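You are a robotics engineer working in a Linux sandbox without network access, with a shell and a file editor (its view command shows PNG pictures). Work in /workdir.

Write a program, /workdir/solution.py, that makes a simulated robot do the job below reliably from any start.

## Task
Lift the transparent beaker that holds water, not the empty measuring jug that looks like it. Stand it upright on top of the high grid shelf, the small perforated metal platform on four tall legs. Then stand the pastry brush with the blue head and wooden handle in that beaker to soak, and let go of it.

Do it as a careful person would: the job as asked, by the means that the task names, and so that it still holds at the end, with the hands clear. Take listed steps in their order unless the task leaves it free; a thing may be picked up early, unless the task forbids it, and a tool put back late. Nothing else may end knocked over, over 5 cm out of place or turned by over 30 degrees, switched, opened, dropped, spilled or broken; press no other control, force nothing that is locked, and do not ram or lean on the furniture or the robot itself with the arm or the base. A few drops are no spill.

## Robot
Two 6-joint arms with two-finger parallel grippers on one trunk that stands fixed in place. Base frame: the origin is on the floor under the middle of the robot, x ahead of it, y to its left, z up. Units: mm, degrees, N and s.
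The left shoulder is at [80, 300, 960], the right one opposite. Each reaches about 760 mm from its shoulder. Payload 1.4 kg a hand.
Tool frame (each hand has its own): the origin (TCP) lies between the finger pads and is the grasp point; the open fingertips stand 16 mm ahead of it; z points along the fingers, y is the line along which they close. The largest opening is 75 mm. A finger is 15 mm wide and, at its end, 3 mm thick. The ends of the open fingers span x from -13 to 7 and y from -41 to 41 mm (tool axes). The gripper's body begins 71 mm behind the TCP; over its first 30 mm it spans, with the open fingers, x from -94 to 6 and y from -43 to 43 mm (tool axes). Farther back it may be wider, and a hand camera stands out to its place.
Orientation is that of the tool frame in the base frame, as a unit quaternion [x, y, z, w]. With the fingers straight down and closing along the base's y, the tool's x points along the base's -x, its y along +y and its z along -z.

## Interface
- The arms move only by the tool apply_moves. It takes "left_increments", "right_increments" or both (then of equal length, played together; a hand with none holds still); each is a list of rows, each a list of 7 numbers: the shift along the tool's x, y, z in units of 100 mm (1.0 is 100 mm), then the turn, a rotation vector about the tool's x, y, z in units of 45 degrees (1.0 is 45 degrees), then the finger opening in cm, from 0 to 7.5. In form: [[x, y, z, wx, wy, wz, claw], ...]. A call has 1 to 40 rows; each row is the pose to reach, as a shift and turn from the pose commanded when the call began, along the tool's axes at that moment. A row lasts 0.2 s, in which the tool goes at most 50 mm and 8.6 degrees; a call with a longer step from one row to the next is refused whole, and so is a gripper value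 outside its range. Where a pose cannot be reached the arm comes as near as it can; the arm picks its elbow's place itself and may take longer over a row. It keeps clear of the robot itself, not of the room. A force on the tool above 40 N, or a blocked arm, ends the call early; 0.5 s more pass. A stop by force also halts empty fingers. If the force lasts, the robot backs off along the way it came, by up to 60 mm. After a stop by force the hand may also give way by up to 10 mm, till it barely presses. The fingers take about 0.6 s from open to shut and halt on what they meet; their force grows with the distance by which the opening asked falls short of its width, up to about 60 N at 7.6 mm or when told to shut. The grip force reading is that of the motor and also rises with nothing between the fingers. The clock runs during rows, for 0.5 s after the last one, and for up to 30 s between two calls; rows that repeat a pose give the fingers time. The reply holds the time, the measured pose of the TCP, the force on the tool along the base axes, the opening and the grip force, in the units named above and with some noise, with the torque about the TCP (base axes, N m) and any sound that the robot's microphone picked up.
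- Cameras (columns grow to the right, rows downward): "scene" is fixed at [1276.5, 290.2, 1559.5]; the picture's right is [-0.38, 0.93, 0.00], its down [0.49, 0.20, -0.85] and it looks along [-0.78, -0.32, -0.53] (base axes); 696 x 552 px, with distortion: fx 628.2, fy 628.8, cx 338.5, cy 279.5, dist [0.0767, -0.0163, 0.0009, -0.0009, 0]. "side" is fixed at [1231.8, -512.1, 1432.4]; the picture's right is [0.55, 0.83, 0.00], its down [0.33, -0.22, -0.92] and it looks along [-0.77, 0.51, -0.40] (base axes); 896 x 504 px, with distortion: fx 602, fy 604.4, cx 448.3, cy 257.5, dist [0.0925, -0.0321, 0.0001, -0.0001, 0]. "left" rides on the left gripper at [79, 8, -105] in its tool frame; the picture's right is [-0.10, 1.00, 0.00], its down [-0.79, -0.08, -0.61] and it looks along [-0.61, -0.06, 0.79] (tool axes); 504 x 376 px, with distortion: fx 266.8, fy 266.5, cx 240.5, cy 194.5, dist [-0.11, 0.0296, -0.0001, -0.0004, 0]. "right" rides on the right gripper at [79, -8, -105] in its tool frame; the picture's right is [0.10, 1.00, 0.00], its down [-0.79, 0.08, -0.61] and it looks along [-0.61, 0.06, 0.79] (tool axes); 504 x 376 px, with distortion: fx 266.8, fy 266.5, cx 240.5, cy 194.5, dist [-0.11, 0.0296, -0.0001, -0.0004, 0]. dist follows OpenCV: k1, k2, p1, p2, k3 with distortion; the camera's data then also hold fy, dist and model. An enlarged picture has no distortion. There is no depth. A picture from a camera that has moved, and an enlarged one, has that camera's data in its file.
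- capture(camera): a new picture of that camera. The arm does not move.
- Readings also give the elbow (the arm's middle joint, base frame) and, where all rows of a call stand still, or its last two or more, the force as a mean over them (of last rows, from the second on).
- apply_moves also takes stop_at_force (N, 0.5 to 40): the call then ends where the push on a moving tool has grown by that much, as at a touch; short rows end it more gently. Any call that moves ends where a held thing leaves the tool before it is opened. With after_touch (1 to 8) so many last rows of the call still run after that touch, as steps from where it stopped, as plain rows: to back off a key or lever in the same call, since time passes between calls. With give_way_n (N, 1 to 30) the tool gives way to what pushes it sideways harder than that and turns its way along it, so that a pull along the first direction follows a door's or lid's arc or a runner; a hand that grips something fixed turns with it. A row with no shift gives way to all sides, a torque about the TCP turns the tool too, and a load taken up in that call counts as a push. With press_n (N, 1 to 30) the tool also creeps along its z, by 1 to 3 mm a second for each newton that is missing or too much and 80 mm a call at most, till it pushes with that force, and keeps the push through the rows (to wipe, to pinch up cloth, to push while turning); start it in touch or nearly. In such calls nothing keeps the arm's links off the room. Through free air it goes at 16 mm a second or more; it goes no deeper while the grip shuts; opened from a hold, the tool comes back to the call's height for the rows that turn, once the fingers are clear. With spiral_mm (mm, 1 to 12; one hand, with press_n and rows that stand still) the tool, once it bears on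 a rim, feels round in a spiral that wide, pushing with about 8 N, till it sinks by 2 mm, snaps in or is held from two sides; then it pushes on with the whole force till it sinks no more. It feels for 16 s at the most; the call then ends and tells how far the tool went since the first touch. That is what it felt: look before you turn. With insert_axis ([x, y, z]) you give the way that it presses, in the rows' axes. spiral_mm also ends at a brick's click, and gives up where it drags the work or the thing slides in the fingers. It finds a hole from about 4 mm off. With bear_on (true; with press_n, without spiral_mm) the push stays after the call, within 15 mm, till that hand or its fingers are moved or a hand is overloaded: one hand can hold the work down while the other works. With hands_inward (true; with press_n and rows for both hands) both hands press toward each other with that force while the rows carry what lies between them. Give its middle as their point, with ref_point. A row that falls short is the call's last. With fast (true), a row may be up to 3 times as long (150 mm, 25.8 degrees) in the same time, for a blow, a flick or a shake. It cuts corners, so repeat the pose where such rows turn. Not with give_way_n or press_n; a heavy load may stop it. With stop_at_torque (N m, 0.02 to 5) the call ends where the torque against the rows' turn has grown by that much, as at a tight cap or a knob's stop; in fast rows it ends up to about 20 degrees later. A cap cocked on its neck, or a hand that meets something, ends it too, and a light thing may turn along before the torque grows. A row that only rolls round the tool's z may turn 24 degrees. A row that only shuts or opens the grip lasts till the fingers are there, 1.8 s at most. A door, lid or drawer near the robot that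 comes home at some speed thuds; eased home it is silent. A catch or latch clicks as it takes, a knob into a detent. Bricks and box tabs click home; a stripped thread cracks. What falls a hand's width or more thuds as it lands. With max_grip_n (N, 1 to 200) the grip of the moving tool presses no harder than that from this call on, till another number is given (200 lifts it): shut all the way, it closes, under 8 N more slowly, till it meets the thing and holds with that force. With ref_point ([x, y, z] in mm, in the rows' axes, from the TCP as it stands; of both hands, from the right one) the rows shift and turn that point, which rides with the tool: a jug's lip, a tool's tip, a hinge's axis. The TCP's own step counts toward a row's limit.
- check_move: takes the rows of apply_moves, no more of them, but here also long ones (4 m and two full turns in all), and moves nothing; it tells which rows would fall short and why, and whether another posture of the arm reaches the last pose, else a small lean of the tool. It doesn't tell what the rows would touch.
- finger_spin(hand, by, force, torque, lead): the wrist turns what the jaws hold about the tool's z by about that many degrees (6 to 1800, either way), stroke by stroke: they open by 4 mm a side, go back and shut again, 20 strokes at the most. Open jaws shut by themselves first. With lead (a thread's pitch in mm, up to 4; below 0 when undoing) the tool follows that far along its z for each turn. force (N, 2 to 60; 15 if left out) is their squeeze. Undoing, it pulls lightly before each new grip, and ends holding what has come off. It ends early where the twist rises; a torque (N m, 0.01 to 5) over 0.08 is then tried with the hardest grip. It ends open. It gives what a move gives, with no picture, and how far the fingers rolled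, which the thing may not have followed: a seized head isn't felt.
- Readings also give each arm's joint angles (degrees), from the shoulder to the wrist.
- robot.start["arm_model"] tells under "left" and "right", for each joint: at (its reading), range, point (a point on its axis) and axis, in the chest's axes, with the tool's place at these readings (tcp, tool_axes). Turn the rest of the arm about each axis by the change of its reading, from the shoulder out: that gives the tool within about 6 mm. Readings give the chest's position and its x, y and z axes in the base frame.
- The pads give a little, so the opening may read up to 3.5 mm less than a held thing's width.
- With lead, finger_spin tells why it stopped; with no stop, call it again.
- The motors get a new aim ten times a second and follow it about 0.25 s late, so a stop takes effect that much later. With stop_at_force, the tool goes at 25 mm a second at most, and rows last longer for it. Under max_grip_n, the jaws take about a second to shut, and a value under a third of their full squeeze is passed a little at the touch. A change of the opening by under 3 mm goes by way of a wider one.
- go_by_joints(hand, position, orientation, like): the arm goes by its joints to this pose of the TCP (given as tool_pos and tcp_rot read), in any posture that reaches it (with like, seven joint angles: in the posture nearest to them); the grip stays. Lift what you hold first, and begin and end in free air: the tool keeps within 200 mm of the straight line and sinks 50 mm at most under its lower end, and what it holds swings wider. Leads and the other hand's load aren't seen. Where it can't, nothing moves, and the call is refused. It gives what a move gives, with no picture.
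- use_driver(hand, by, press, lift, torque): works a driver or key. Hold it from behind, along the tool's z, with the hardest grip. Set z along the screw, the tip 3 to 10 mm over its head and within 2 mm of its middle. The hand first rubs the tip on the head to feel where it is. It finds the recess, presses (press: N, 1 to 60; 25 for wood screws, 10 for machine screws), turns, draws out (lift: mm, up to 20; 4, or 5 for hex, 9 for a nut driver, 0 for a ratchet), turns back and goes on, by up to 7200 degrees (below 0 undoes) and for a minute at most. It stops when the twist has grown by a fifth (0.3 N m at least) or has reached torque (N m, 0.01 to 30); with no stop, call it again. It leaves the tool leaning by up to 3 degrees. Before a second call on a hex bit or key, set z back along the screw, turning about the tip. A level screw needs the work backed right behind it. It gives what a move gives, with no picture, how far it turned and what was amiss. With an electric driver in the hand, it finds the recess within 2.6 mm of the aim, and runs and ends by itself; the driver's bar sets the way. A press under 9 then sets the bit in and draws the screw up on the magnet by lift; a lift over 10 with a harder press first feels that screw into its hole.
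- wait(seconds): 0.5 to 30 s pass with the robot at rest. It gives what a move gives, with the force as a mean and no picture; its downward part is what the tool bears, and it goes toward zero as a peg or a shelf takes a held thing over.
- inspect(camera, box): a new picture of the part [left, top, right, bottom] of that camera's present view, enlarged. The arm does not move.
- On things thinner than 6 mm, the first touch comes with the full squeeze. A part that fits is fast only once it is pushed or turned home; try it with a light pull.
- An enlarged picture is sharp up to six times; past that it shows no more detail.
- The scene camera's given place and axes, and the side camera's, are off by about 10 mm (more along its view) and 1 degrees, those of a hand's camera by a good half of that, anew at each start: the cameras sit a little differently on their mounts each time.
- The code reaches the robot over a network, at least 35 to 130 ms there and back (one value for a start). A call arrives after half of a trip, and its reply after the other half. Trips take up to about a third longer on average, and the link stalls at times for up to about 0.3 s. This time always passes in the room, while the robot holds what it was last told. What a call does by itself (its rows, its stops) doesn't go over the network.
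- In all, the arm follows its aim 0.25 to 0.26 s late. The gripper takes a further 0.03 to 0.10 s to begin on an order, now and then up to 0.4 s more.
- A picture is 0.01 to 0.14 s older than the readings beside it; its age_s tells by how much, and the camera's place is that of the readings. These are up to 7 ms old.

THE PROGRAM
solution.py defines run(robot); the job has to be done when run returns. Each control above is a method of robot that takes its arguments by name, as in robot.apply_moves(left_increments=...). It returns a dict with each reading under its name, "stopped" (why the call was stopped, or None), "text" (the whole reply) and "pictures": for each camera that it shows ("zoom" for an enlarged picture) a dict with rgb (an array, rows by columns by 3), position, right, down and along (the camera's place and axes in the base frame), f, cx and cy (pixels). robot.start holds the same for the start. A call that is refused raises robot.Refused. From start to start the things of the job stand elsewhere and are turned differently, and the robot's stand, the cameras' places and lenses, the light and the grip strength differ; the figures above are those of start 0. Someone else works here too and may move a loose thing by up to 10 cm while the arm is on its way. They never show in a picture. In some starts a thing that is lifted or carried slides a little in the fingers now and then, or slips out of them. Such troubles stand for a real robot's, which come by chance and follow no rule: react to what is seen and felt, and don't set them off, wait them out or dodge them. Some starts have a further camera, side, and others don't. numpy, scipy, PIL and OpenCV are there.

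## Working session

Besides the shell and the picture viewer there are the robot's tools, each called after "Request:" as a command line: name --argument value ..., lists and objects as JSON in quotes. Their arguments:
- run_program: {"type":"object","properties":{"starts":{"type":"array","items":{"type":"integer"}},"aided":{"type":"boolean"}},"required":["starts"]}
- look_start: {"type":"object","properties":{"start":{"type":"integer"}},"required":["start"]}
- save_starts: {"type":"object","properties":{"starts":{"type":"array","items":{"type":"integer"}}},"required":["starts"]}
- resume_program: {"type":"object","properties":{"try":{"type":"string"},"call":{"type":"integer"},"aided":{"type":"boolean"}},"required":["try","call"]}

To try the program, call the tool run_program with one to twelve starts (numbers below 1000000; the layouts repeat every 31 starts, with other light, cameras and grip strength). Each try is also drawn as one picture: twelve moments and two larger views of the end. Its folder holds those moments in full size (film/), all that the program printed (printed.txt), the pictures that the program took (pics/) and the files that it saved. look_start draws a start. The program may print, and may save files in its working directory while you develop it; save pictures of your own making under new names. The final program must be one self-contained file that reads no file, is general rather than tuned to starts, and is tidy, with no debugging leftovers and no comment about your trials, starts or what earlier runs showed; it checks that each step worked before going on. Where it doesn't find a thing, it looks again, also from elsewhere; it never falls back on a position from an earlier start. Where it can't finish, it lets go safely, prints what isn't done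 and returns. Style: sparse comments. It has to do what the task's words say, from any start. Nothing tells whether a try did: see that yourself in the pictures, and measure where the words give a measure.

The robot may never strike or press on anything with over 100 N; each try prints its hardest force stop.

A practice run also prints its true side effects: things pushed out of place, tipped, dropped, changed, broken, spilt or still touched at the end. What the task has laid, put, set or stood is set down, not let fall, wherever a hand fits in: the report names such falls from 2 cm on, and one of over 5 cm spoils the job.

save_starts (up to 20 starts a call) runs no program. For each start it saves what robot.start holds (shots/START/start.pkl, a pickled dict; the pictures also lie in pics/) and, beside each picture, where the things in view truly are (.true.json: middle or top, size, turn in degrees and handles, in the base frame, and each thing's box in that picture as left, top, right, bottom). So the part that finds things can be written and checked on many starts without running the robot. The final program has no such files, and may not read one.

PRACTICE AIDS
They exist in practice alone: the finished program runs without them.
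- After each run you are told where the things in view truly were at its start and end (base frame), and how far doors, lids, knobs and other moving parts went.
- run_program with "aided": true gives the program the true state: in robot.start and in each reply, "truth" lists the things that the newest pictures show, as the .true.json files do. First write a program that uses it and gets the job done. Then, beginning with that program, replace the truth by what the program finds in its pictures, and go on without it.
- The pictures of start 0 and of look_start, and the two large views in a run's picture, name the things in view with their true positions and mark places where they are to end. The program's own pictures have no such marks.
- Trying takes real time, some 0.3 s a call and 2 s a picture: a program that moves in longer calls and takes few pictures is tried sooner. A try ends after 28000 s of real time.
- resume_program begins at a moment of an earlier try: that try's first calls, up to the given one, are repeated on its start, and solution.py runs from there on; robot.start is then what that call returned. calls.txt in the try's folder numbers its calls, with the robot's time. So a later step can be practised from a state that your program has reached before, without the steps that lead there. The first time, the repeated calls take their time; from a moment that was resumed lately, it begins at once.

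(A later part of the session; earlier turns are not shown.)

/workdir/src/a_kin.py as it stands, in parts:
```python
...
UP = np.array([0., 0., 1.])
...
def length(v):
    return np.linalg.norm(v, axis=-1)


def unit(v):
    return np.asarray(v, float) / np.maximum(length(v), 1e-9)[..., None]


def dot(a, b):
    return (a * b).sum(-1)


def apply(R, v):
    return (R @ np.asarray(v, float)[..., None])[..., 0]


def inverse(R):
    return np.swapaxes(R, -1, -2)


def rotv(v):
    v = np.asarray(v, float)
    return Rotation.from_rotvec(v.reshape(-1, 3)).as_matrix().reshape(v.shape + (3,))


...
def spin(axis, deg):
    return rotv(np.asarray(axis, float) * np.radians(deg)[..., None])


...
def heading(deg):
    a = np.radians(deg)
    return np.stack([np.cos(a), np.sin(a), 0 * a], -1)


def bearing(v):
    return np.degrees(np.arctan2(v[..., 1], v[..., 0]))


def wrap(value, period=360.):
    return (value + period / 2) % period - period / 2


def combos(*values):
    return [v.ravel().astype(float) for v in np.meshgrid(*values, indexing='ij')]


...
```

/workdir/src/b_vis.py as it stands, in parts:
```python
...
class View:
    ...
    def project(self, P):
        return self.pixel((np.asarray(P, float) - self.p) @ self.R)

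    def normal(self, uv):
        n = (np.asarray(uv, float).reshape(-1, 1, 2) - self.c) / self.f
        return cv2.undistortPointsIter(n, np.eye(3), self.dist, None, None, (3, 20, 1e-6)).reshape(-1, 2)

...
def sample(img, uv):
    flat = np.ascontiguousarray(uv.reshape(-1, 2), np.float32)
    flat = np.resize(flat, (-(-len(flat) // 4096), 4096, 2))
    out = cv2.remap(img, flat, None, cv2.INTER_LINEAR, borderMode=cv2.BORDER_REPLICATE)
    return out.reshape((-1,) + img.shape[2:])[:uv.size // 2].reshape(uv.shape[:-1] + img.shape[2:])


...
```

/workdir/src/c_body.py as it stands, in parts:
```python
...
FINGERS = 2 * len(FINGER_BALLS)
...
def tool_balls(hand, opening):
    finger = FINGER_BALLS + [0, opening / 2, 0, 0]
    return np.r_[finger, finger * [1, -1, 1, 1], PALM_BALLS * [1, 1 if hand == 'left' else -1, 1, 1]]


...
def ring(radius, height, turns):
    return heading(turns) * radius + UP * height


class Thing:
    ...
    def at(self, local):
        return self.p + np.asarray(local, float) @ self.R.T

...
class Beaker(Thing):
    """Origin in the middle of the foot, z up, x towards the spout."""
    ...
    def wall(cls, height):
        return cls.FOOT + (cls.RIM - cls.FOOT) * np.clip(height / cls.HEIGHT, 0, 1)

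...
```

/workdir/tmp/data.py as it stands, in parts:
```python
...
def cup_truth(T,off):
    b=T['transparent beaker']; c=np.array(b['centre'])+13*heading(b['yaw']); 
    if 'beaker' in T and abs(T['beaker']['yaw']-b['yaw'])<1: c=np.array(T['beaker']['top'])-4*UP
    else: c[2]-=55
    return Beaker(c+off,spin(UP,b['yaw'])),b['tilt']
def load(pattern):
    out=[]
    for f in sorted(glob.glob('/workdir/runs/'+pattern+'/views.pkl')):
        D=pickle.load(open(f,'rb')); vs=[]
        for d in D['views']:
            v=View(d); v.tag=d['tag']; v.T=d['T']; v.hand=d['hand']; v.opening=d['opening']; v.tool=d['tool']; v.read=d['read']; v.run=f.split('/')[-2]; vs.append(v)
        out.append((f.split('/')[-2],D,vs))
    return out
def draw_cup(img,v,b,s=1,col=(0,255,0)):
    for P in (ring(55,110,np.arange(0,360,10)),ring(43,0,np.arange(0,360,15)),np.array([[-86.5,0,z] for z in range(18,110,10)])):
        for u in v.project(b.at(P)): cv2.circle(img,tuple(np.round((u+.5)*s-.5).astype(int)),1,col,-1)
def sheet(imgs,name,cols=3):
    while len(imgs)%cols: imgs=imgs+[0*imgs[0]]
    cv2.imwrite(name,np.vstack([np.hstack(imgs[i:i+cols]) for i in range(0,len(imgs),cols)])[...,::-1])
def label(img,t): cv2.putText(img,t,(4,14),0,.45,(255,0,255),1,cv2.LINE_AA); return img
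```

View /workdir/tmp/m_find.png

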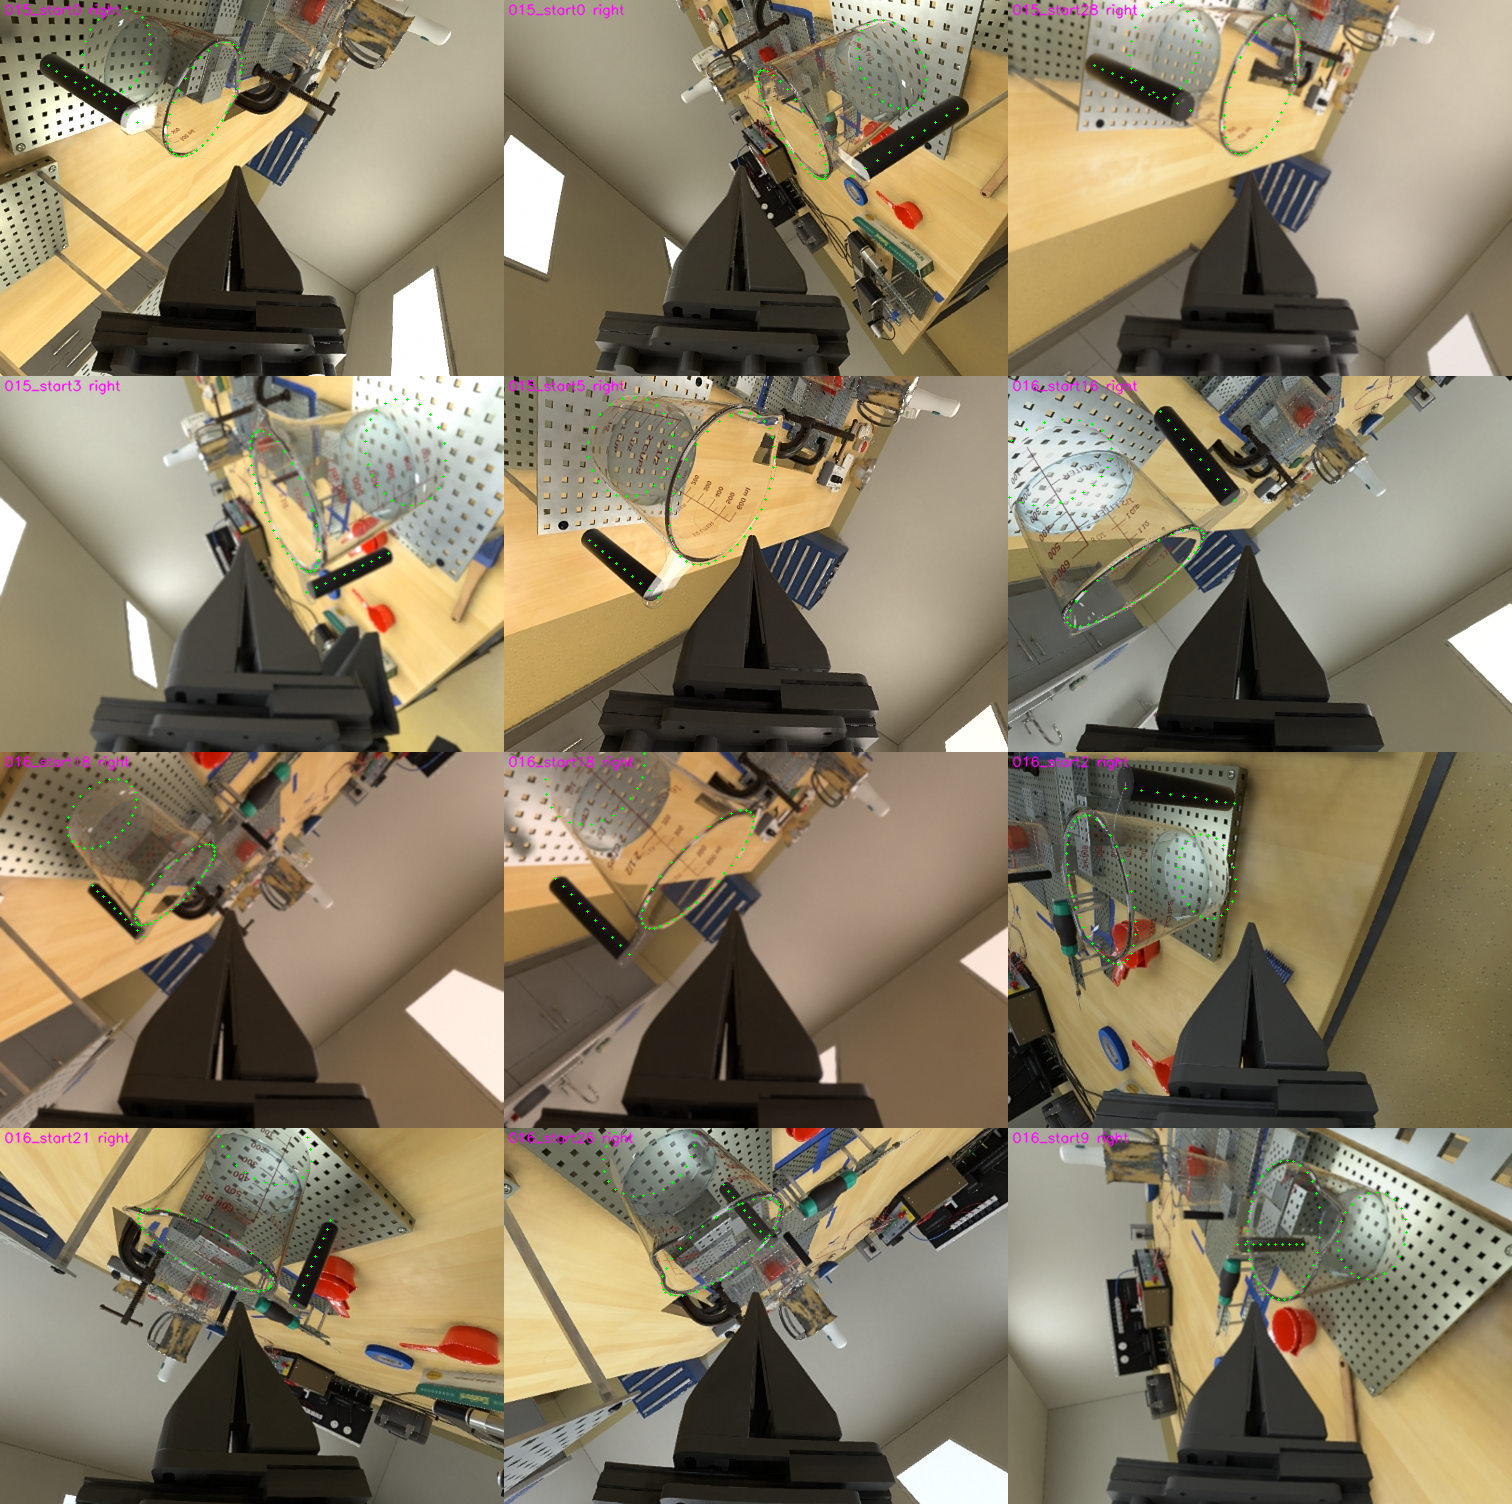

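View /workdir/tmp/m_check.png

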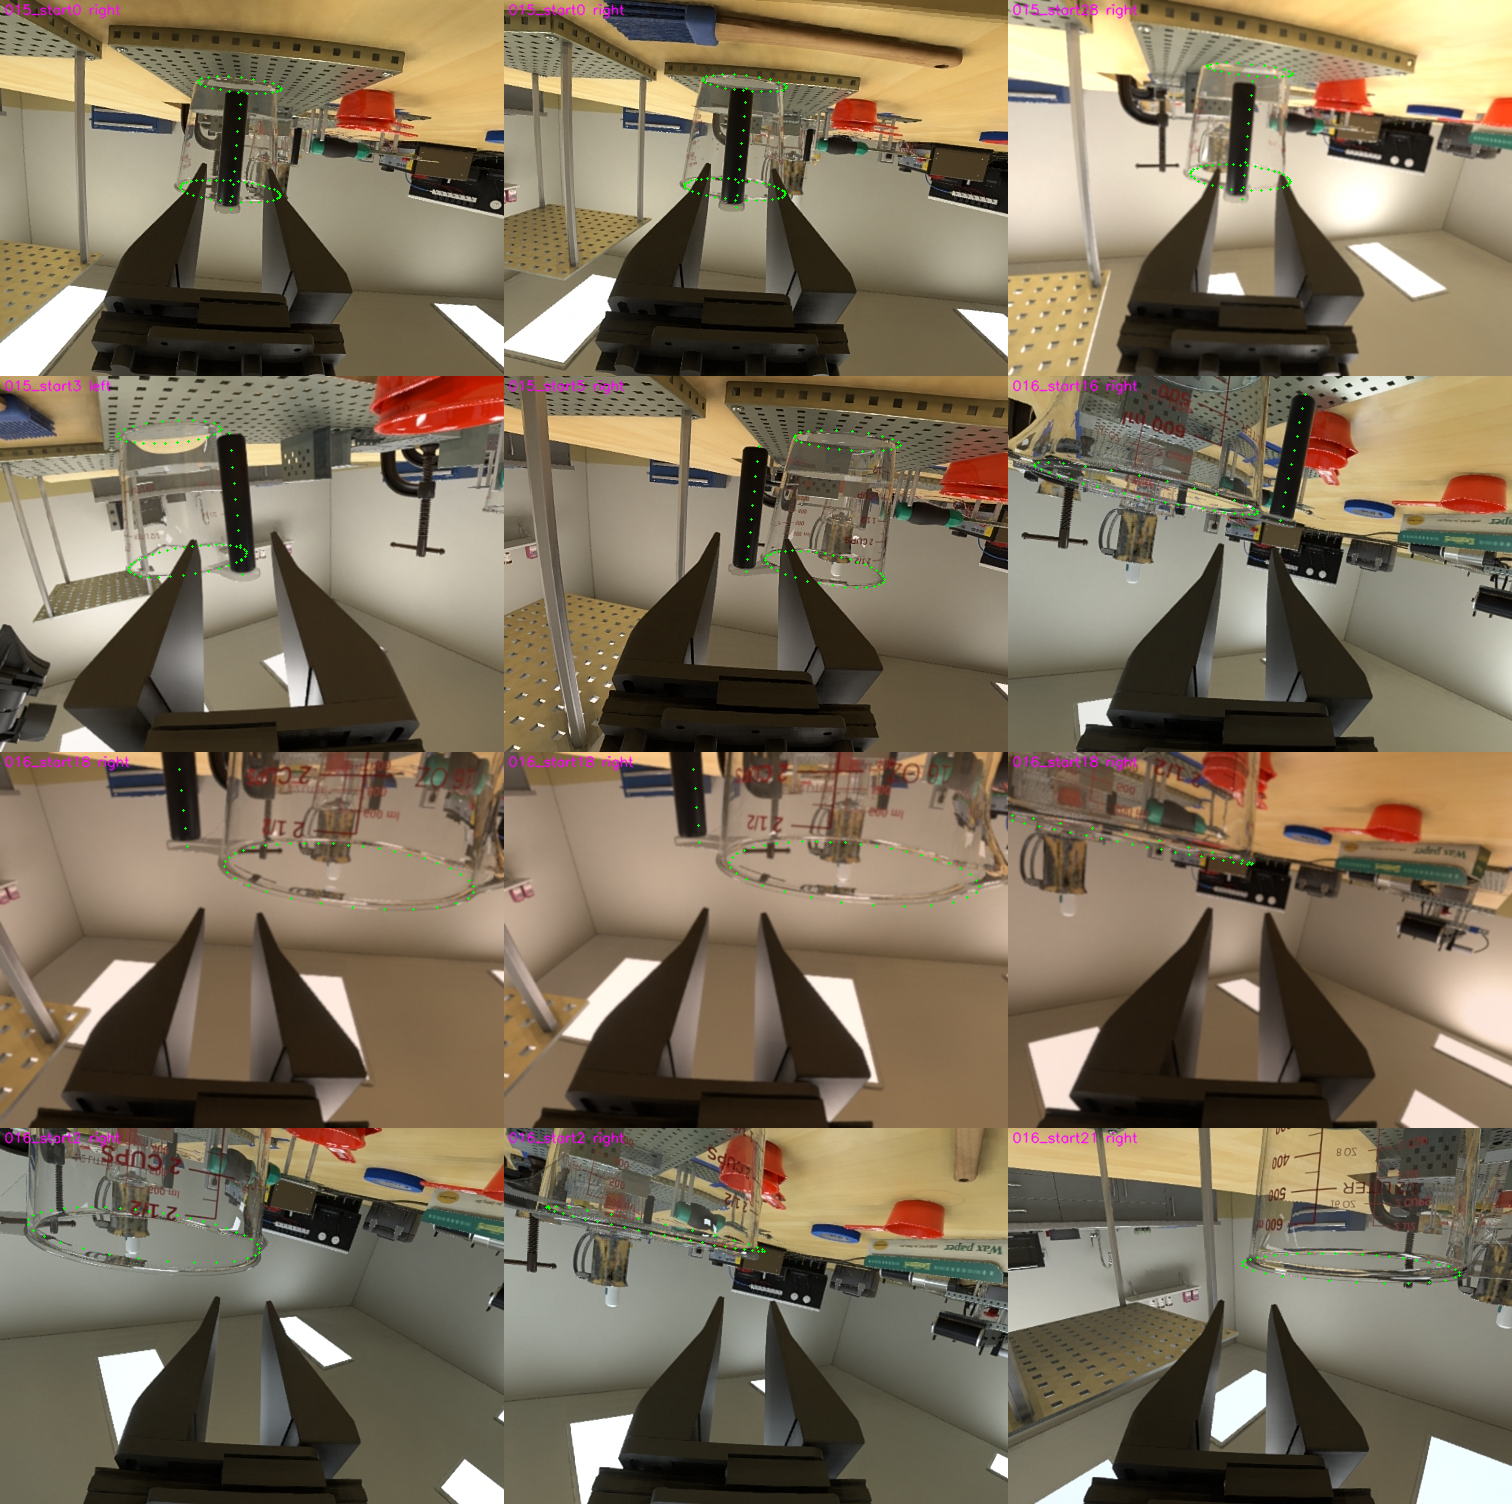

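```bash
cd /workdir && cat > tmp/v2.py <<'EOF'
from data import *
R=load('016_*'); imgs=[]
for n,D,V in R:
    cs=[v for v in V if v.tag=='check'][1::2]
    for v in cs:
        im=v.rgb.copy(); b,t=cup_truth(v.T,D['off']); draw_cup(im,v,b); imgs.append(label(im,v.run+' '+v.hand))
sheet(imgs[:9],'tmp/m_check.png',3)
EOF
python tmp/v2.py
```

```text
(no output)
```

View /workdir/tmp/m_check.png

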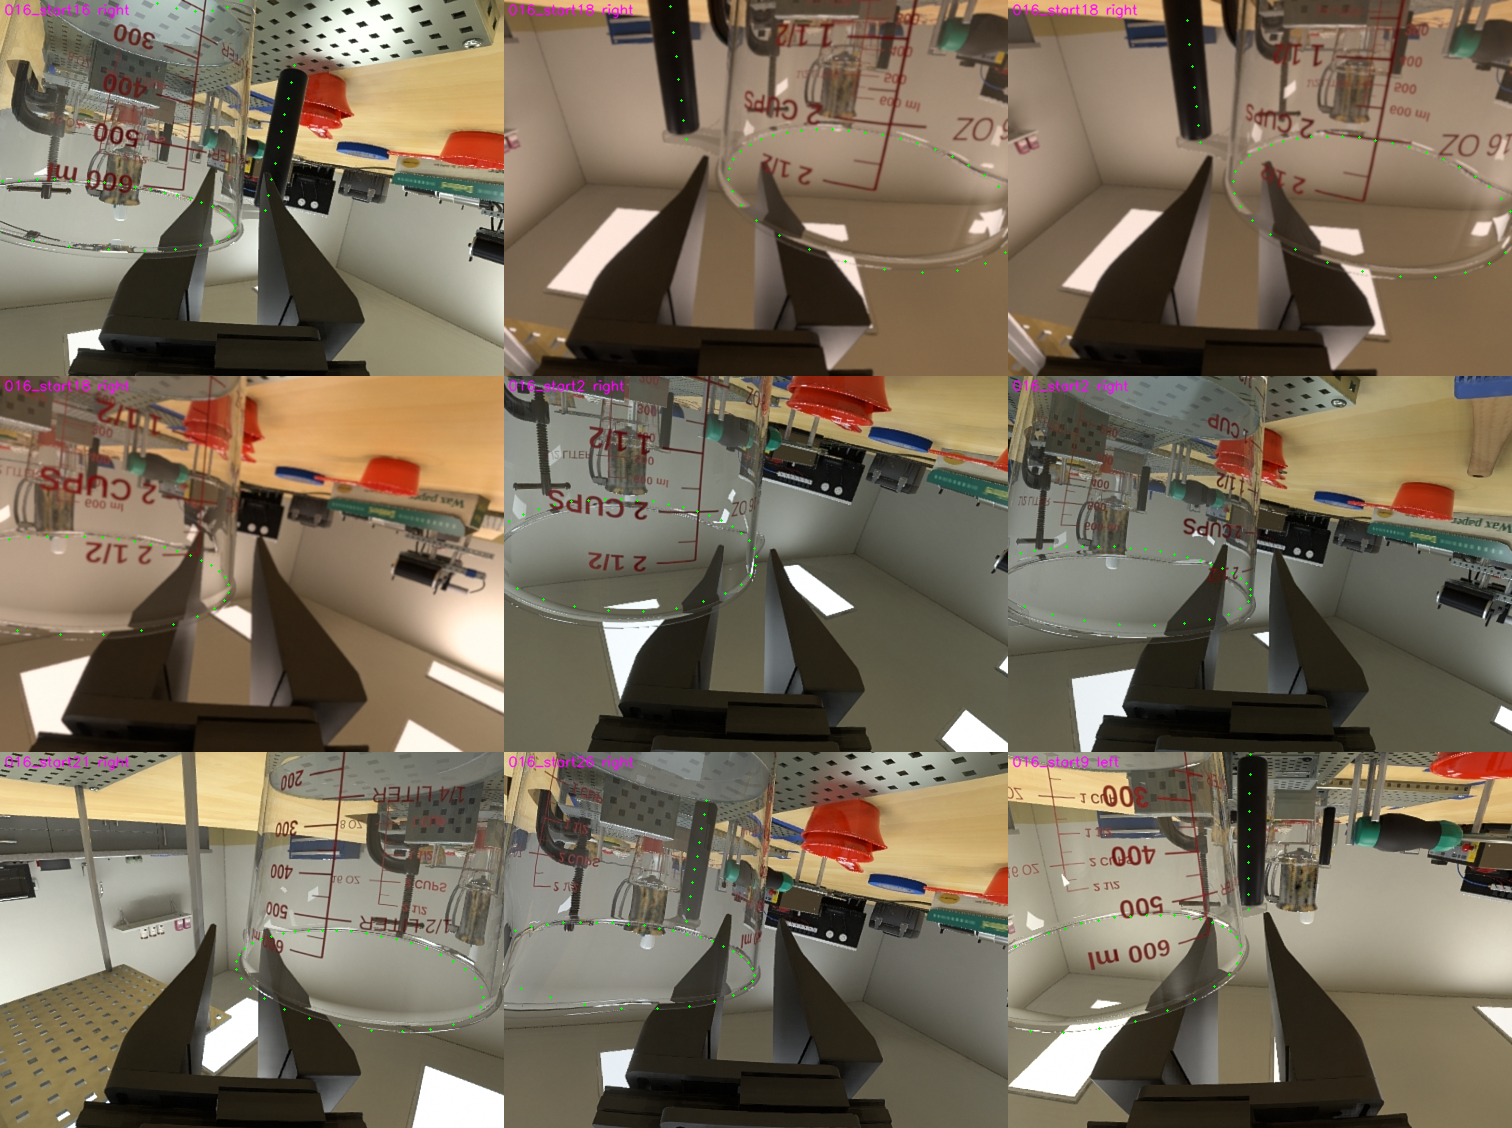

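View /workdir/tmp/m_raised.png

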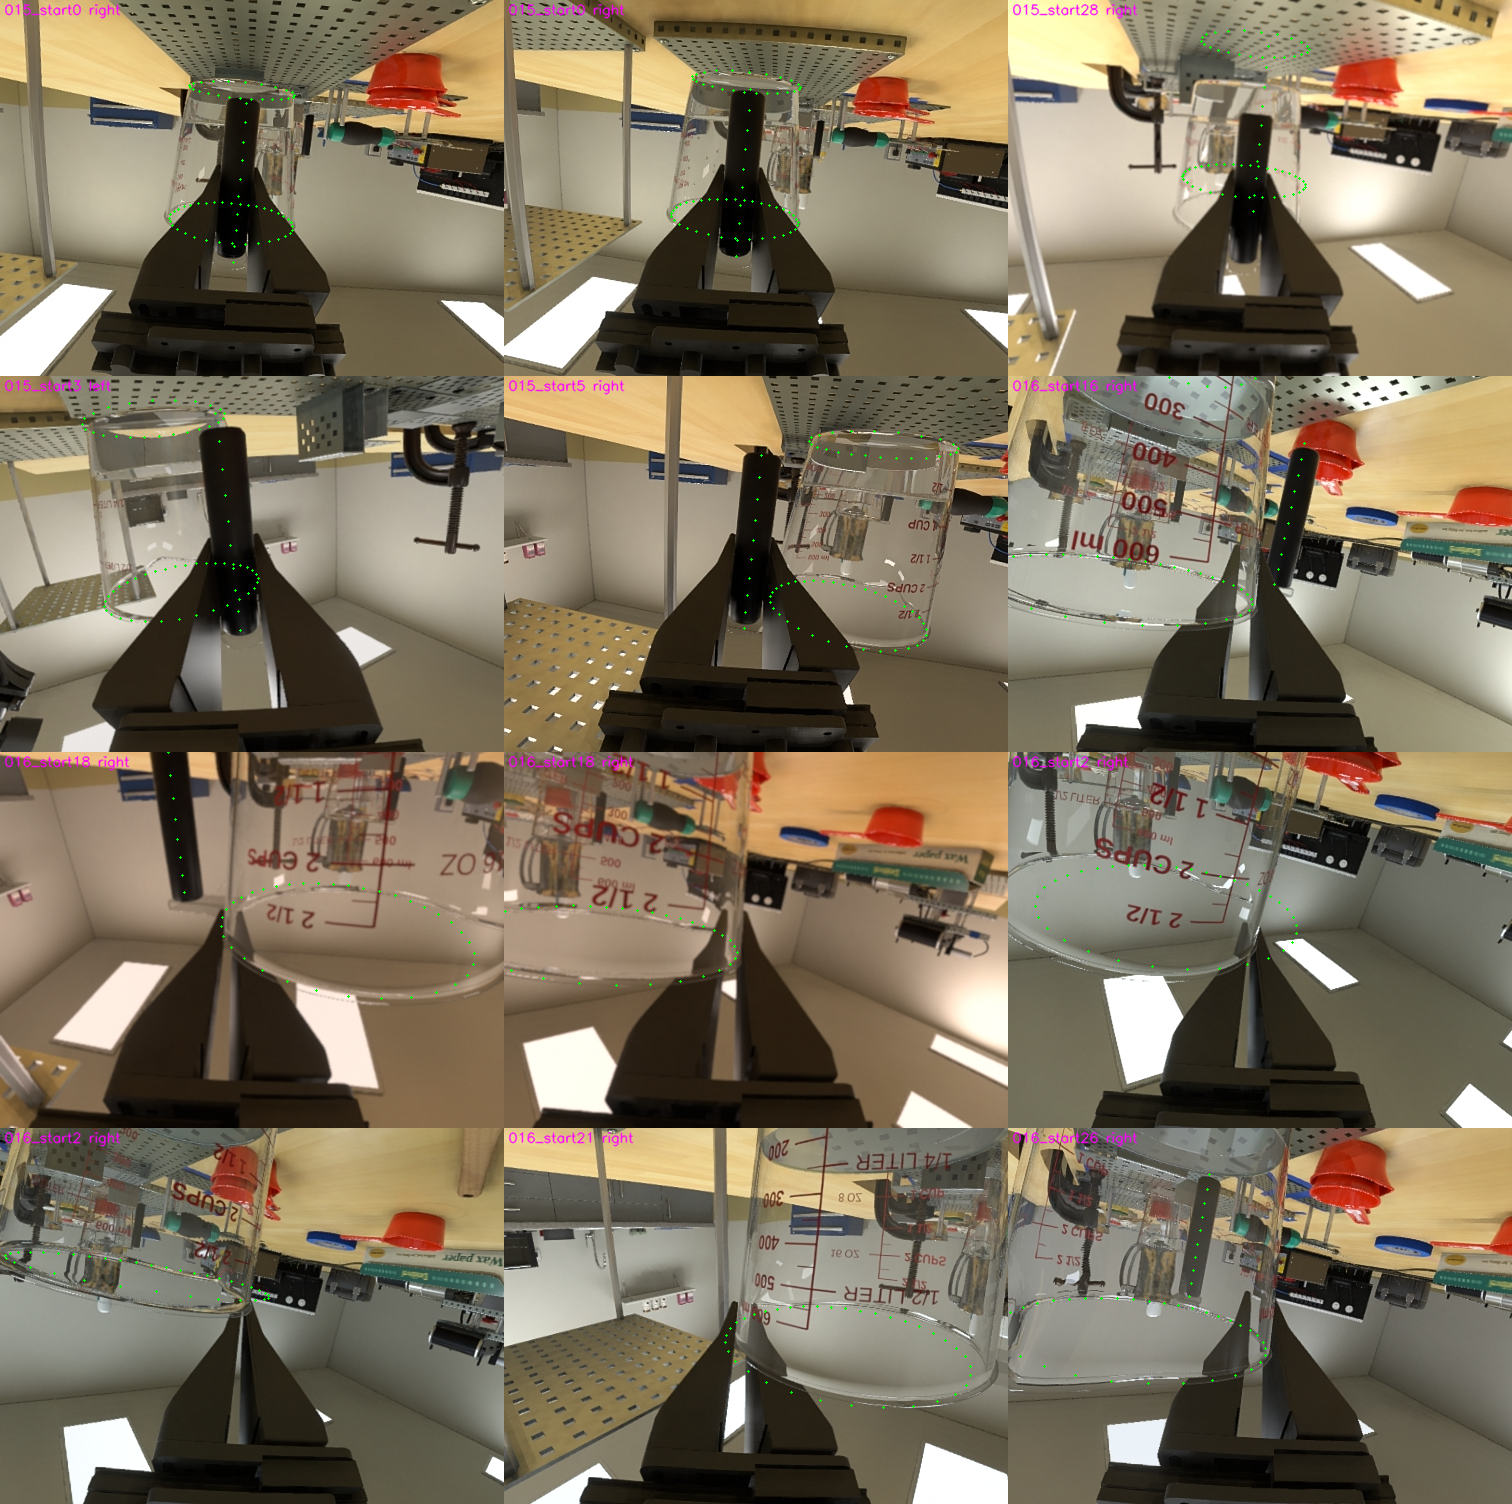

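```bash
cd /workdir && cat > src/g_match.py <<'EOF'


# ---------------------------------------------------------------- telling things in pictures

def prepare(view, hand, lens):
    """Adds the maps that the matching reads: log brightness, the run of lines, and what the fingers leave free."""
    img = cv2.GaussianBlur(np.log(view.rgb.astype(np.float32) + 15), (0, 0), .7)
    gx, gy = cv2.Sobel(img, -1, 1, 0) / 8, cv2.Sobel(img, -1, 0, 1) / 8
    tensor = cv2.GaussianBlur(np.dstack([dot(gx, gx) - dot(gy, gy), 2 * dot(gx, gy), dot(gx, gx) + dot(gy, gy)]),
                              (0, 0), 1.2)
    view.run = tensor[..., :2] / (tensor[..., 2:] + 4 * np.percentile(tensor[..., 2], 15) + 2e-4)
    view.bright = img.mean(-1)
    view.free = np.ones(view.bright.shape, np.float32)
    tool = tool_balls(hand, view.opening)[:FINGERS]
    corners = tool[:, None, :3] + tool[:, None, 3:] * np.r_[np.eye(3), -np.eye(3)]
    for finger in lens.project(corners).reshape(2, -1, 2):
        cv2.fillConvexPoly(view.free, cv2.convexHull(finger.astype(np.int32)), 0)
    view.free[int(lens.project([6, 0, -60])[1]):] = 0
    view.free[[0, -1]] = view.free[:, [0, -1]] = 0


def line_match(view, p, R, points, ways):
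    """Per placing of a thing: how well lines of the picture run along its curves, and the share in sight."""
    P = p[:, None] + points @ inverse(R)
    uv = view.project(P)
    t = unit(view.project(P + .5 * ways @ inverse(R)) - uv)
    run, seen = sample(view.run, uv), sample(view.free, uv)
    score = run[..., 0] * (t[..., 1] ** 2 - t[..., 0] ** 2) - run[..., 1] * 2 * t[..., 0] * t[..., 1]
    return np.array([(score * seen).mean(1), seen.mean(1)])


def circle_match(view, p, R, radius, height, gap=0):
    turns = np.arange(gap + 2.5, 360 - gap, 5)
    return line_match(view, p, R, ring(radius, height, turns), heading(turns + 90))


def side_match(view, p, R):
    eye = apply(inverse(R), view.p - p)
    flare = (Beaker.RIM - Beaker.FOOT) / Beaker.HEIGHT
    half = np.degrees(np.arccos(np.clip((Beaker.FOOT + flare * eye[:, 2]) / length(eye[:, :2]), -1, 1)))
    side, height = combos([-1, 1], np.arange(8, 105, 6))
    out = heading(bearing(eye)[:, None] + side * half[:, None])
    return line_match(view, p, R, out * (Beaker.wall(height) - 1)[:, None] + height[:, None] * UP, UP + flare * out)


def handle_match(view, p, R, blur=2.):
    """The same for the black handle, by the contrast across its outline."""
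    axis = np.array([-Beaker.HANDLE, 0, 0])
    eye = apply(inverse(R), view.p - p) - axis
    side, height = combos([-1, 1], np.linspace(24, 98, 8))
    side, height = np.r_[side, [-.4, .4] * 2], np.r_[height, 18, 18, 104, 104]
    end = np.r_[[0] * 16, -1, -1, 1, 1][:, None]
    centre = axis + height[:, None] * UP
    ray = unit(centre - axis - eye[:, None])
    across = unit(np.cross(ray, UP))
    upward = np.cross(across, ray)
    edge = centre + Beaker.ROD * (side[:, None] * across + .6 * end * np.abs(ray[..., 2:]) * upward)
    out = np.where(end, end * upward, side[:, None] * across)
    uv = view.project(p[:, None] + np.stack([edge + blur * out, edge - blur * out, edge - 7 * out]) @ inverse(R))
    outer, inner, core = sample(view.bright, uv)
    seen = sample(view.free, uv[0])
    score = np.tanh((outer - np.maximum(inner, (inner + core) / 2)) / .3)
    return np.array([(score * seen).mean(1), seen.mean(1)])
EOF
cat > tmp/v3.py <<'EOF'
from data import *
R=load('01[56]_*')
def prep(v):
    lens=copy.copy(v); p,Rt=v.tool; lens.p,lens.R=(v.p-p)@Rt,Rt.T@v.R; prepare(v,v.hand,lens); v.lens=lens
S=[]
for n,D,V in R:
    for v in V:
        prep(v)
        if v.tag=='find':
            b,t=cup_truth(v.T,D['off'])
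            if t<2: S.append((v,b))
def m(f,*a):
    r=np.array([f(v,b.p[None],b.R[None],*a)[:,0] for v,b in S]); return r[:,0].sum()/r[:,1].sum()
if __name__=='__main__':
    np.set_printoptions(precision=2)
    print('rim');
    for z in (104,106,107,108,109,110,112): print(z,np.array([m(circle_match,r,z,30) for r in (52,53,54,55,56,57,58)]))
    print('water');
    for z in range(26,50,2): print(z,np.array([m(circle_match,r,z) for r in (40,42,43,44,45,46,48)]))
    print('foot');
    for z in range(0,8,2): print(z,np.array([m(circle_match,r,z) for r in (36,38,40,42,44)]))
    print('side',m(side_match),'handle',[m(handle_match,b) for b in (1,1.5,2,3,4)])
    v,b=S[3]; im=v.rgb.copy(); im[v.free<.5]//=2; im[v.free<.5,0]+=80
    v2=[v for v in R[5][2] if v.tag=='check'][1]; im2=v2.rgb.copy(); im2[v2.free<.5,0]=120
    a=lambda v:cv2.cvtColor(np.dstack([np.degrees(np.arctan2(v.run[...,1],v.run[...,0]))%360/2,255+0*v.bright,255*length(v.run)]).astype(np.uint8),cv2.COLOR_HSV2RGB)
    sheet([im,a(v),im2,a(v2)],'tmp/m.png',2)
EOF
python tmp/v3.py
```

```text
rim
104 [0.37 0.39 0.39 0.39 0.38 0.35 0.33]
106 [0.54 0.56 0.57 0.57 0.55 0.53 0.48]
107 [0.59 0.62 0.62 0.62 0.6  0.58 0.54]
108 [0.62 0.64 0.65 0.64 0.63 0.61 0.58]
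109 [0.61 0.64 0.64 0.64 0.64 0.62 0.6 ]
110 [0.58 0.61 0.62 0.63 0.62 0.61 0.59]
112 [0.47 0.49 0.51 0.52 0.54 0.53 0.52]
water
26 [0.3  0.36 0.38 0.38 0.37 0.36 0.3 ]
28 [0.32 0.41 0.44 0.45 0.43 0.4  0.31]
30 [0.33 0.42 0.44 0.46 0.45 0.41 0.31]
32 [0.31 0.37 0.4  0.41 0.4  0.39 0.29]
34 [0.27 0.3  0.32 0.33 0.32 0.31 0.26]
36 [0.22 0.22 0.22 0.23 0.23 0.23 0.22]
38 [0.16 0.15 0.15 0.16 0.17 0.18 0.19]
40 [0.11 0.11 0.12 0.13 0.15 0.16 0.16]
42 [0.07 0.09 0.11 0.12 0.13 0.13 0.13]
44 [0.04 0.08 0.09 0.11 0.12 0.12 0.11]
46 [0.02 0.05 0.07 0.09 0.1  0.11 0.11]
48 [0.01 0.03 0.05 0.07 0.08 0.1  0.11]
foot
0 [0.07 0.08 0.09 0.07 0.04]
2 [0.07 0.08 0.09 0.1  0.08]
4 [0.07 0.08 0.1  0.12 0.11]
6 [0.07 0.09 0.11 0.14 0.15]
side 0.5253791055202267 handle [np.float32(0.54749644), np.float32(0.66413075), np.float32(0.75471276), np.float32(0.85072553), np.float32(0.8897343)]
```

View /workdir/tmp/m.png

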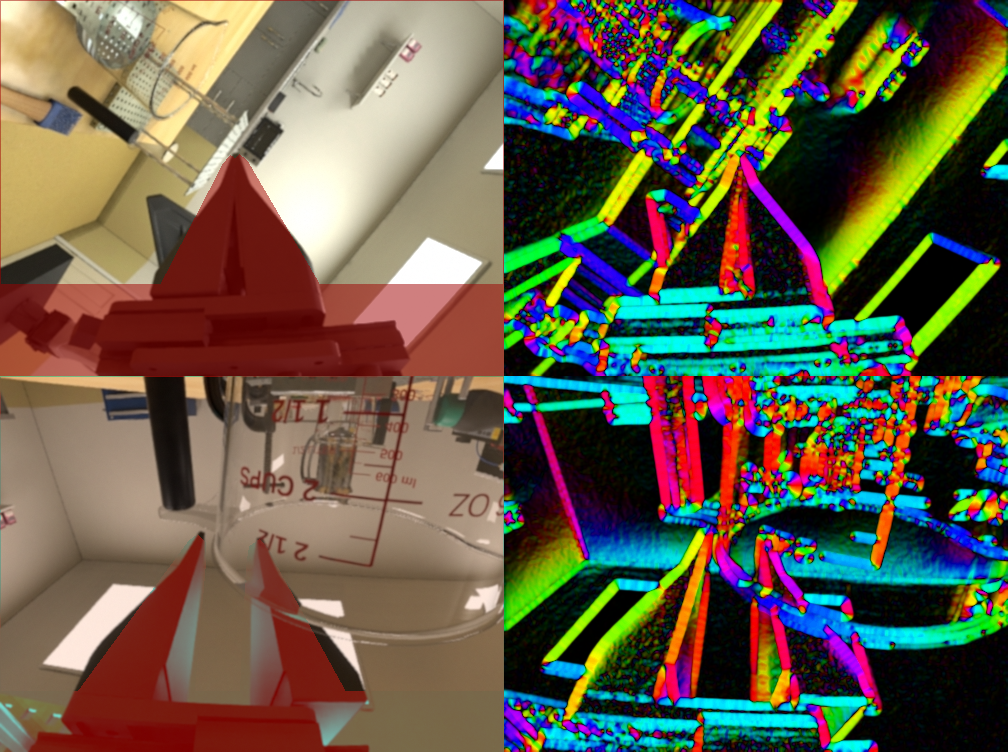

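```bash
cd /workdir && python - <<'EOF'
s=open('src/g_match.py').read()
a=s.index('    gx, gy = cv2.Sobel'); b=s.index('    view.bright')
s=s[:a]+'''    fine = img - cv2.GaussianBlur(img, (0, 0), 4)
    gx, gy = cv2.Sobel(fine, -1, 1, 0) / 8, cv2.Sobel(fine, -1, 0, 1) / 8
    tensor = cv2.GaussianBlur(np.dstack([dot(gx, gx) - dot(gy, gy), 2 * dot(gx, gy), dot(gx, gx) + dot(gy, gy)]),
                              (0, 0), 1.1)
    norm = .65 * tensor[..., 2] + .45 * cv2.GaussianBlur(tensor[..., 2], (0, 0), 3.5)
    view.run = tensor[..., :2] / (norm + 3 * np.percentile(norm, 15) + 1e-4)[..., None]
'''+s[b:]
s+='''

def beaker_match(view, p, R, blur=2.5):
    """Evidence for beakers so placed: near 0 where they would be out of sight, below 0 where they are missing."""
    parts = [(1., .4, handle_match(view, p, R, blur)), (1.5, .25, circle_match(view, p, R, 54.5, 108.5, 25)),
             (.6, .25, side_match(view, p, R))]
    return sum(weight * (score - chance * seen) for weight, chance, (score, seen) in parts)


def water_match(views, beaker):
    p, R = beaker.p[None], beaker.R[None]
    levels = [sum(circle_match(view, p, R, Beaker.wall(z) - 2, z)[:, 0] for view in views) for z in range(16, 80, 2)]
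    return max(score / (seen + .2) for score, seen in levels)


def refine(rate, thing, shift, turn, pivot=(0., 0., 0.)):
    """The best rated pose near the thing's own; shift and turn tell how far that may be off, about the pivot."""
    rng, spread, pivot = np.random.default_rng(0), np.r_[shift, turn], thing.at(pivot)

    def posed(x):
        R = rotv(np.radians(x[..., 3:] * spread[3:]))
        return pivot + x[..., :3] * spread[:3] + R @ (thing.p - pivot), R @ thing.R

    x, scatter = np.zeros(6), np.eye(6) * 1.3
    for count in (900, 400, 300, 300, 200, 200):
        tries = x + rng.normal(size=(count, 6)) @ scatter
        best = tries[np.argsort(.012 * dot(tries, tries) - rate(*posed(tries)))[:16]]
        x, scatter = best.mean(0), np.linalg.cholesky(1.5 * np.cov(best.T) + .1 * scatter.T @ scatter).T
    return type(thing)(*posed(x))


def distinct(points, scores, apart, count):
    """Indices of the best scores whose points lie apart."""
    order, kept = np.argsort(-scores), []
    while len(order) and len(kept) < count:
        kept.append(order[0])
        order = order[length(points[order] - points[order[0]]) > apart]
    return kept


def search_beakers(views, feet):
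    """Likely beakers whose handles stand over some of these points, the likeliest first."""
    def rate(p, R):
        return sum(beaker_match(view, p, R) for view in views)

    votes = np.zeros(len(feet))
    for view in views:
        uv = view.project(feet[:, None] + np.outer([35, 60, 85], UP))
        some = sample(view.bright, uv).max(1) < np.percentile(view.bright[view.free > 0], 45)
        some &= sample(view.free, uv).mean(1) > .5
        if some.any():
            score, seen = handle_match(view, feet[some] + [Beaker.HANDLE, 0, 0], np.eye(3)[None], 4.)
            votes[some] += np.maximum(score - .4 * seen, 0)
    found, R = [], spin(UP, np.arange(0, 360, 3))
    for k in distinct(feet, votes, 12, 10):
        p = feet[k] + Beaker.HANDLE * R[..., 0]
        rating = rate(p, R)
        found.append((rating.max(), Beaker(p[rating.argmax()], R[rating.argmax()])))
    found = [refine(rate, beaker, [3, 3, 1], [0, 0, 3]) for _, beaker in sorted(found, key=lambda f: -f[0])[:3]]
    return sorted(found, key=lambda beaker: -rate(beaker.p[None], beaker.R[None])[0])
'''
open('src/g_match.py','w').write(s)
EOF
cat > tmp/v4.py <<'EOF'
from v3 import *
np.set_printoptions(precision=2)
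def feet(D):
    sp=D['shelf'][0]; x,y,z=combos(np.arange(450,930,3),np.arange(-450,450,3),[-181,-168]); f=np.c_[x,y,z+sp[2]]
    x,y=combos(np.arange(-130,131,3),np.arange(-130,131,3)); return np.r_[f,sp+np.c_[x,y,0*x]]
for n,D,V in R:
    groups=[('survey',[v for v in V if v.tag==''],D['T'])]; cur=[]
    for v in V+[None]:
        if v is not None and v.tag=='find': cur.append(v)
        elif cur: groups.append(('find',cur,cur[0].T)); cur=[]
    for name,vs,T in groups:
        if name=='survey': T=groups[1][2]
        b,tilt=cup_truth(T,D['off']); t=time.time()
        F=search_beakers(vs,feet(D)); f=F[0]
        ev=lambda f:np.array([beaker_match(v,f.p[None],f.R[None])[0] for v in vs])
        other=[ev(g).sum() for g in F if length(g.p-b.p)>20]
        print(n,name,'err',f.p-b.p,'%.1f'%wrap(bearing(f.R[:,0])-bearing(b.R[:,0])),'ev',ev(f),'false',np.array(other[:1]),'water %.2f'%water_match(vs,f),'t%.1f'%(time.time()-t),'tilt' if tilt>3 else '')
EOF
python tmp/v4.py
```

```text
015_start0 survey err [-1.26 -0.32 -0.08] -1.0 ev [-0.29  0.55 -0.1   0.    0.62  0.97  1.07  0.  ] false [] water 0.17 t1.7 
015_start0 find err [-2.06  0.7   1.26] -1.0 ev [1.15 1.6 ] false [] water 0.37 t0.4 
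015_start0 find err [-2.02 -3.46 -1.73] -0.1 ev [1.24 1.48] false [0.65] water 0.24 t0.5 
015_start0 find err [-0.13  0.31 -2.65] 2.7 ev [1.16 1.67] false [] water 0.39 t0.5 
015_start28 survey err [ 0.19 -1.09  0.45] -0.8 ev [-0.57  0.31  0.89  0.21  0.    0.87] false [] water 0.14 t1.4 
015_start28 find err [ 0.88 -1.23 -0.15] 0.2 ev [1.2  1.51] false [] water 0.34 t0.4 
015_start28 find err [ 0.45 -1.43 -0.68] -1.1 ev [1.43 1.69] false [] water 0.40 t0.5 
015_start3 survey err [-232.21  246.92  -12.03] -157.6 ev [ 0.27  0.    0.   -0.12  0.    0.    0.  ] false [0.15] water 0.31 t1.5 
015_start3 find err [-5.91  0.59  1.25] -0.4 ev [1.13 1.47] false [] water 0.38 t0.5 
015_start3 find err [-2.6   0.16  0.88] -0.1 ev [1.46 1.4 ] false [] water 0.33 t0.5 
015_start5 survey err [ 0.2  -0.46 -0.06] -0.5 ev [-0.36  0.67 -0.54  0.65  0.71  0.95] false [0.06] water 0.20 t1.2 
015_start5 find err [1.88 1.26 0.37] 1.1 ev [1.21 0.78] false [0.55] water 0.29 t0.5 
015_start5 find err [ 0.13  2.27 -0.55] -0.3 ev [1.42 0.89] false [] water 0.44 t0.4 
016_start16 survey err [-1.24  1.44  0.61] -0.1 ev [ 0.02  1.34 -0.25  0.03  1.    0.  ] false [] water 0.17 t1.2 
016_start16 find err [-0.7   2.49 -0.09] -0.5 ev [0.85 1.55] false [0.43] water 0.41 t0.4 
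016_start16 find err [ 0.68 -2.23 -0.21] 0.1 ev [1.68 0.78] false [] water 0.37 t0.4 
016_start18 survey err [ 0.36 -0.91 -0.7 ] 0.4 ev [ 0.25 -0.28  0.89 -0.78  0.88  0.    0.44] false [-0.15] water 0.17 t1.4 
016_start18 find err [-1.55 -0.31  0.14] -0.4 ev [1.27 1.36] false [0.53] water 0.46 t0.4 
016_start18 find err [-1.37 -1.33 -1.37] -0.4 ev [1.18 1.27] false [0.79] water 0.33 t0.5 
016_start18 find err [ 0.93 -2.49  0.48] -0.3 ev [1.13 1.11] false [0.01] water 0.25 t0.4 
016_start18 find err [-1.22 -0.47  0.92] -0.1 ev [1.52 1.03] false [] water 0.49 t0.4 
016_start2 survey err [ 3.54 -1.78  0.34] -1.1 ev [-0.57  1.19 -0.25  0.    0.84  0.36] false [] water 0.21 t1.2 
016_start2 find err [ 3.45 -1.53  1.07] 0.5 ev [1.64 1.3 ] false [] water 0.42 t0.4 
016_start2 find err [ 2.21 -2.67  2.27] -1.2 ev [1.19 1.04] false [0.66] water 0.33 t0.5 
016_start2 find err [-78.51 168.29 -24.25] -20.5 ev [ 0.26 -0.01] false [0.24] water 0.00 t0.4 tilt
016_start21 survey err [-2.43  0.83  1.16] -3.1 ev [ 0.36  1.29 -0.28  0.    1.34  0.6 ] false [] water 0.26 t1.2 
016_start21 find err [0.93 2.54 0.84] -0.1 ev [1.35 1.45] false [0.67] water 0.28 t0.5 
016_start21 find err [ 1.25  2.32 -1.37] 2.1 ev [1.54 1.45] false [] water 0.28 t0.4 
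016_start26 survey err [-1.46 -0.86  0.49] -0.5 ev [-0.19  1.04  0.19  0.    1.18  0.  ] false [0.5] water 0.20 t1.3 
016_start26 find err [ 0.04  1.51 -0.07] -0.7 ev [1.16 1.29] false [] water 0.40 t0.4 
016_start26 find err [-4.41 -1.15  1.48] -0.6 ev [1.22 1.  ] false [] water 0.43 t0.4 
016_start9 survey err [-1.04 -0.21 -0.35] 0.5 ev [-0.53  0.93  0.52  0.    1.01  0.  ] false [0.12] water 0.17 t1.2 
016_start9 find err [-1.2  -1.2   0.39] 0.4 ev [1.24 1.71] false [0.9] water 0.41 t0.5 
016_start9 find err [-1.31  0.94 -0.2 ] -0.6 ev [0.69 1.48] false [0.3] water 0.38 t0.4 
016_start9 find err [ 0.83 -4.27 -1.39] 1.1 ev [0.96 1.29] false [] water 0.39 t0.4 
```

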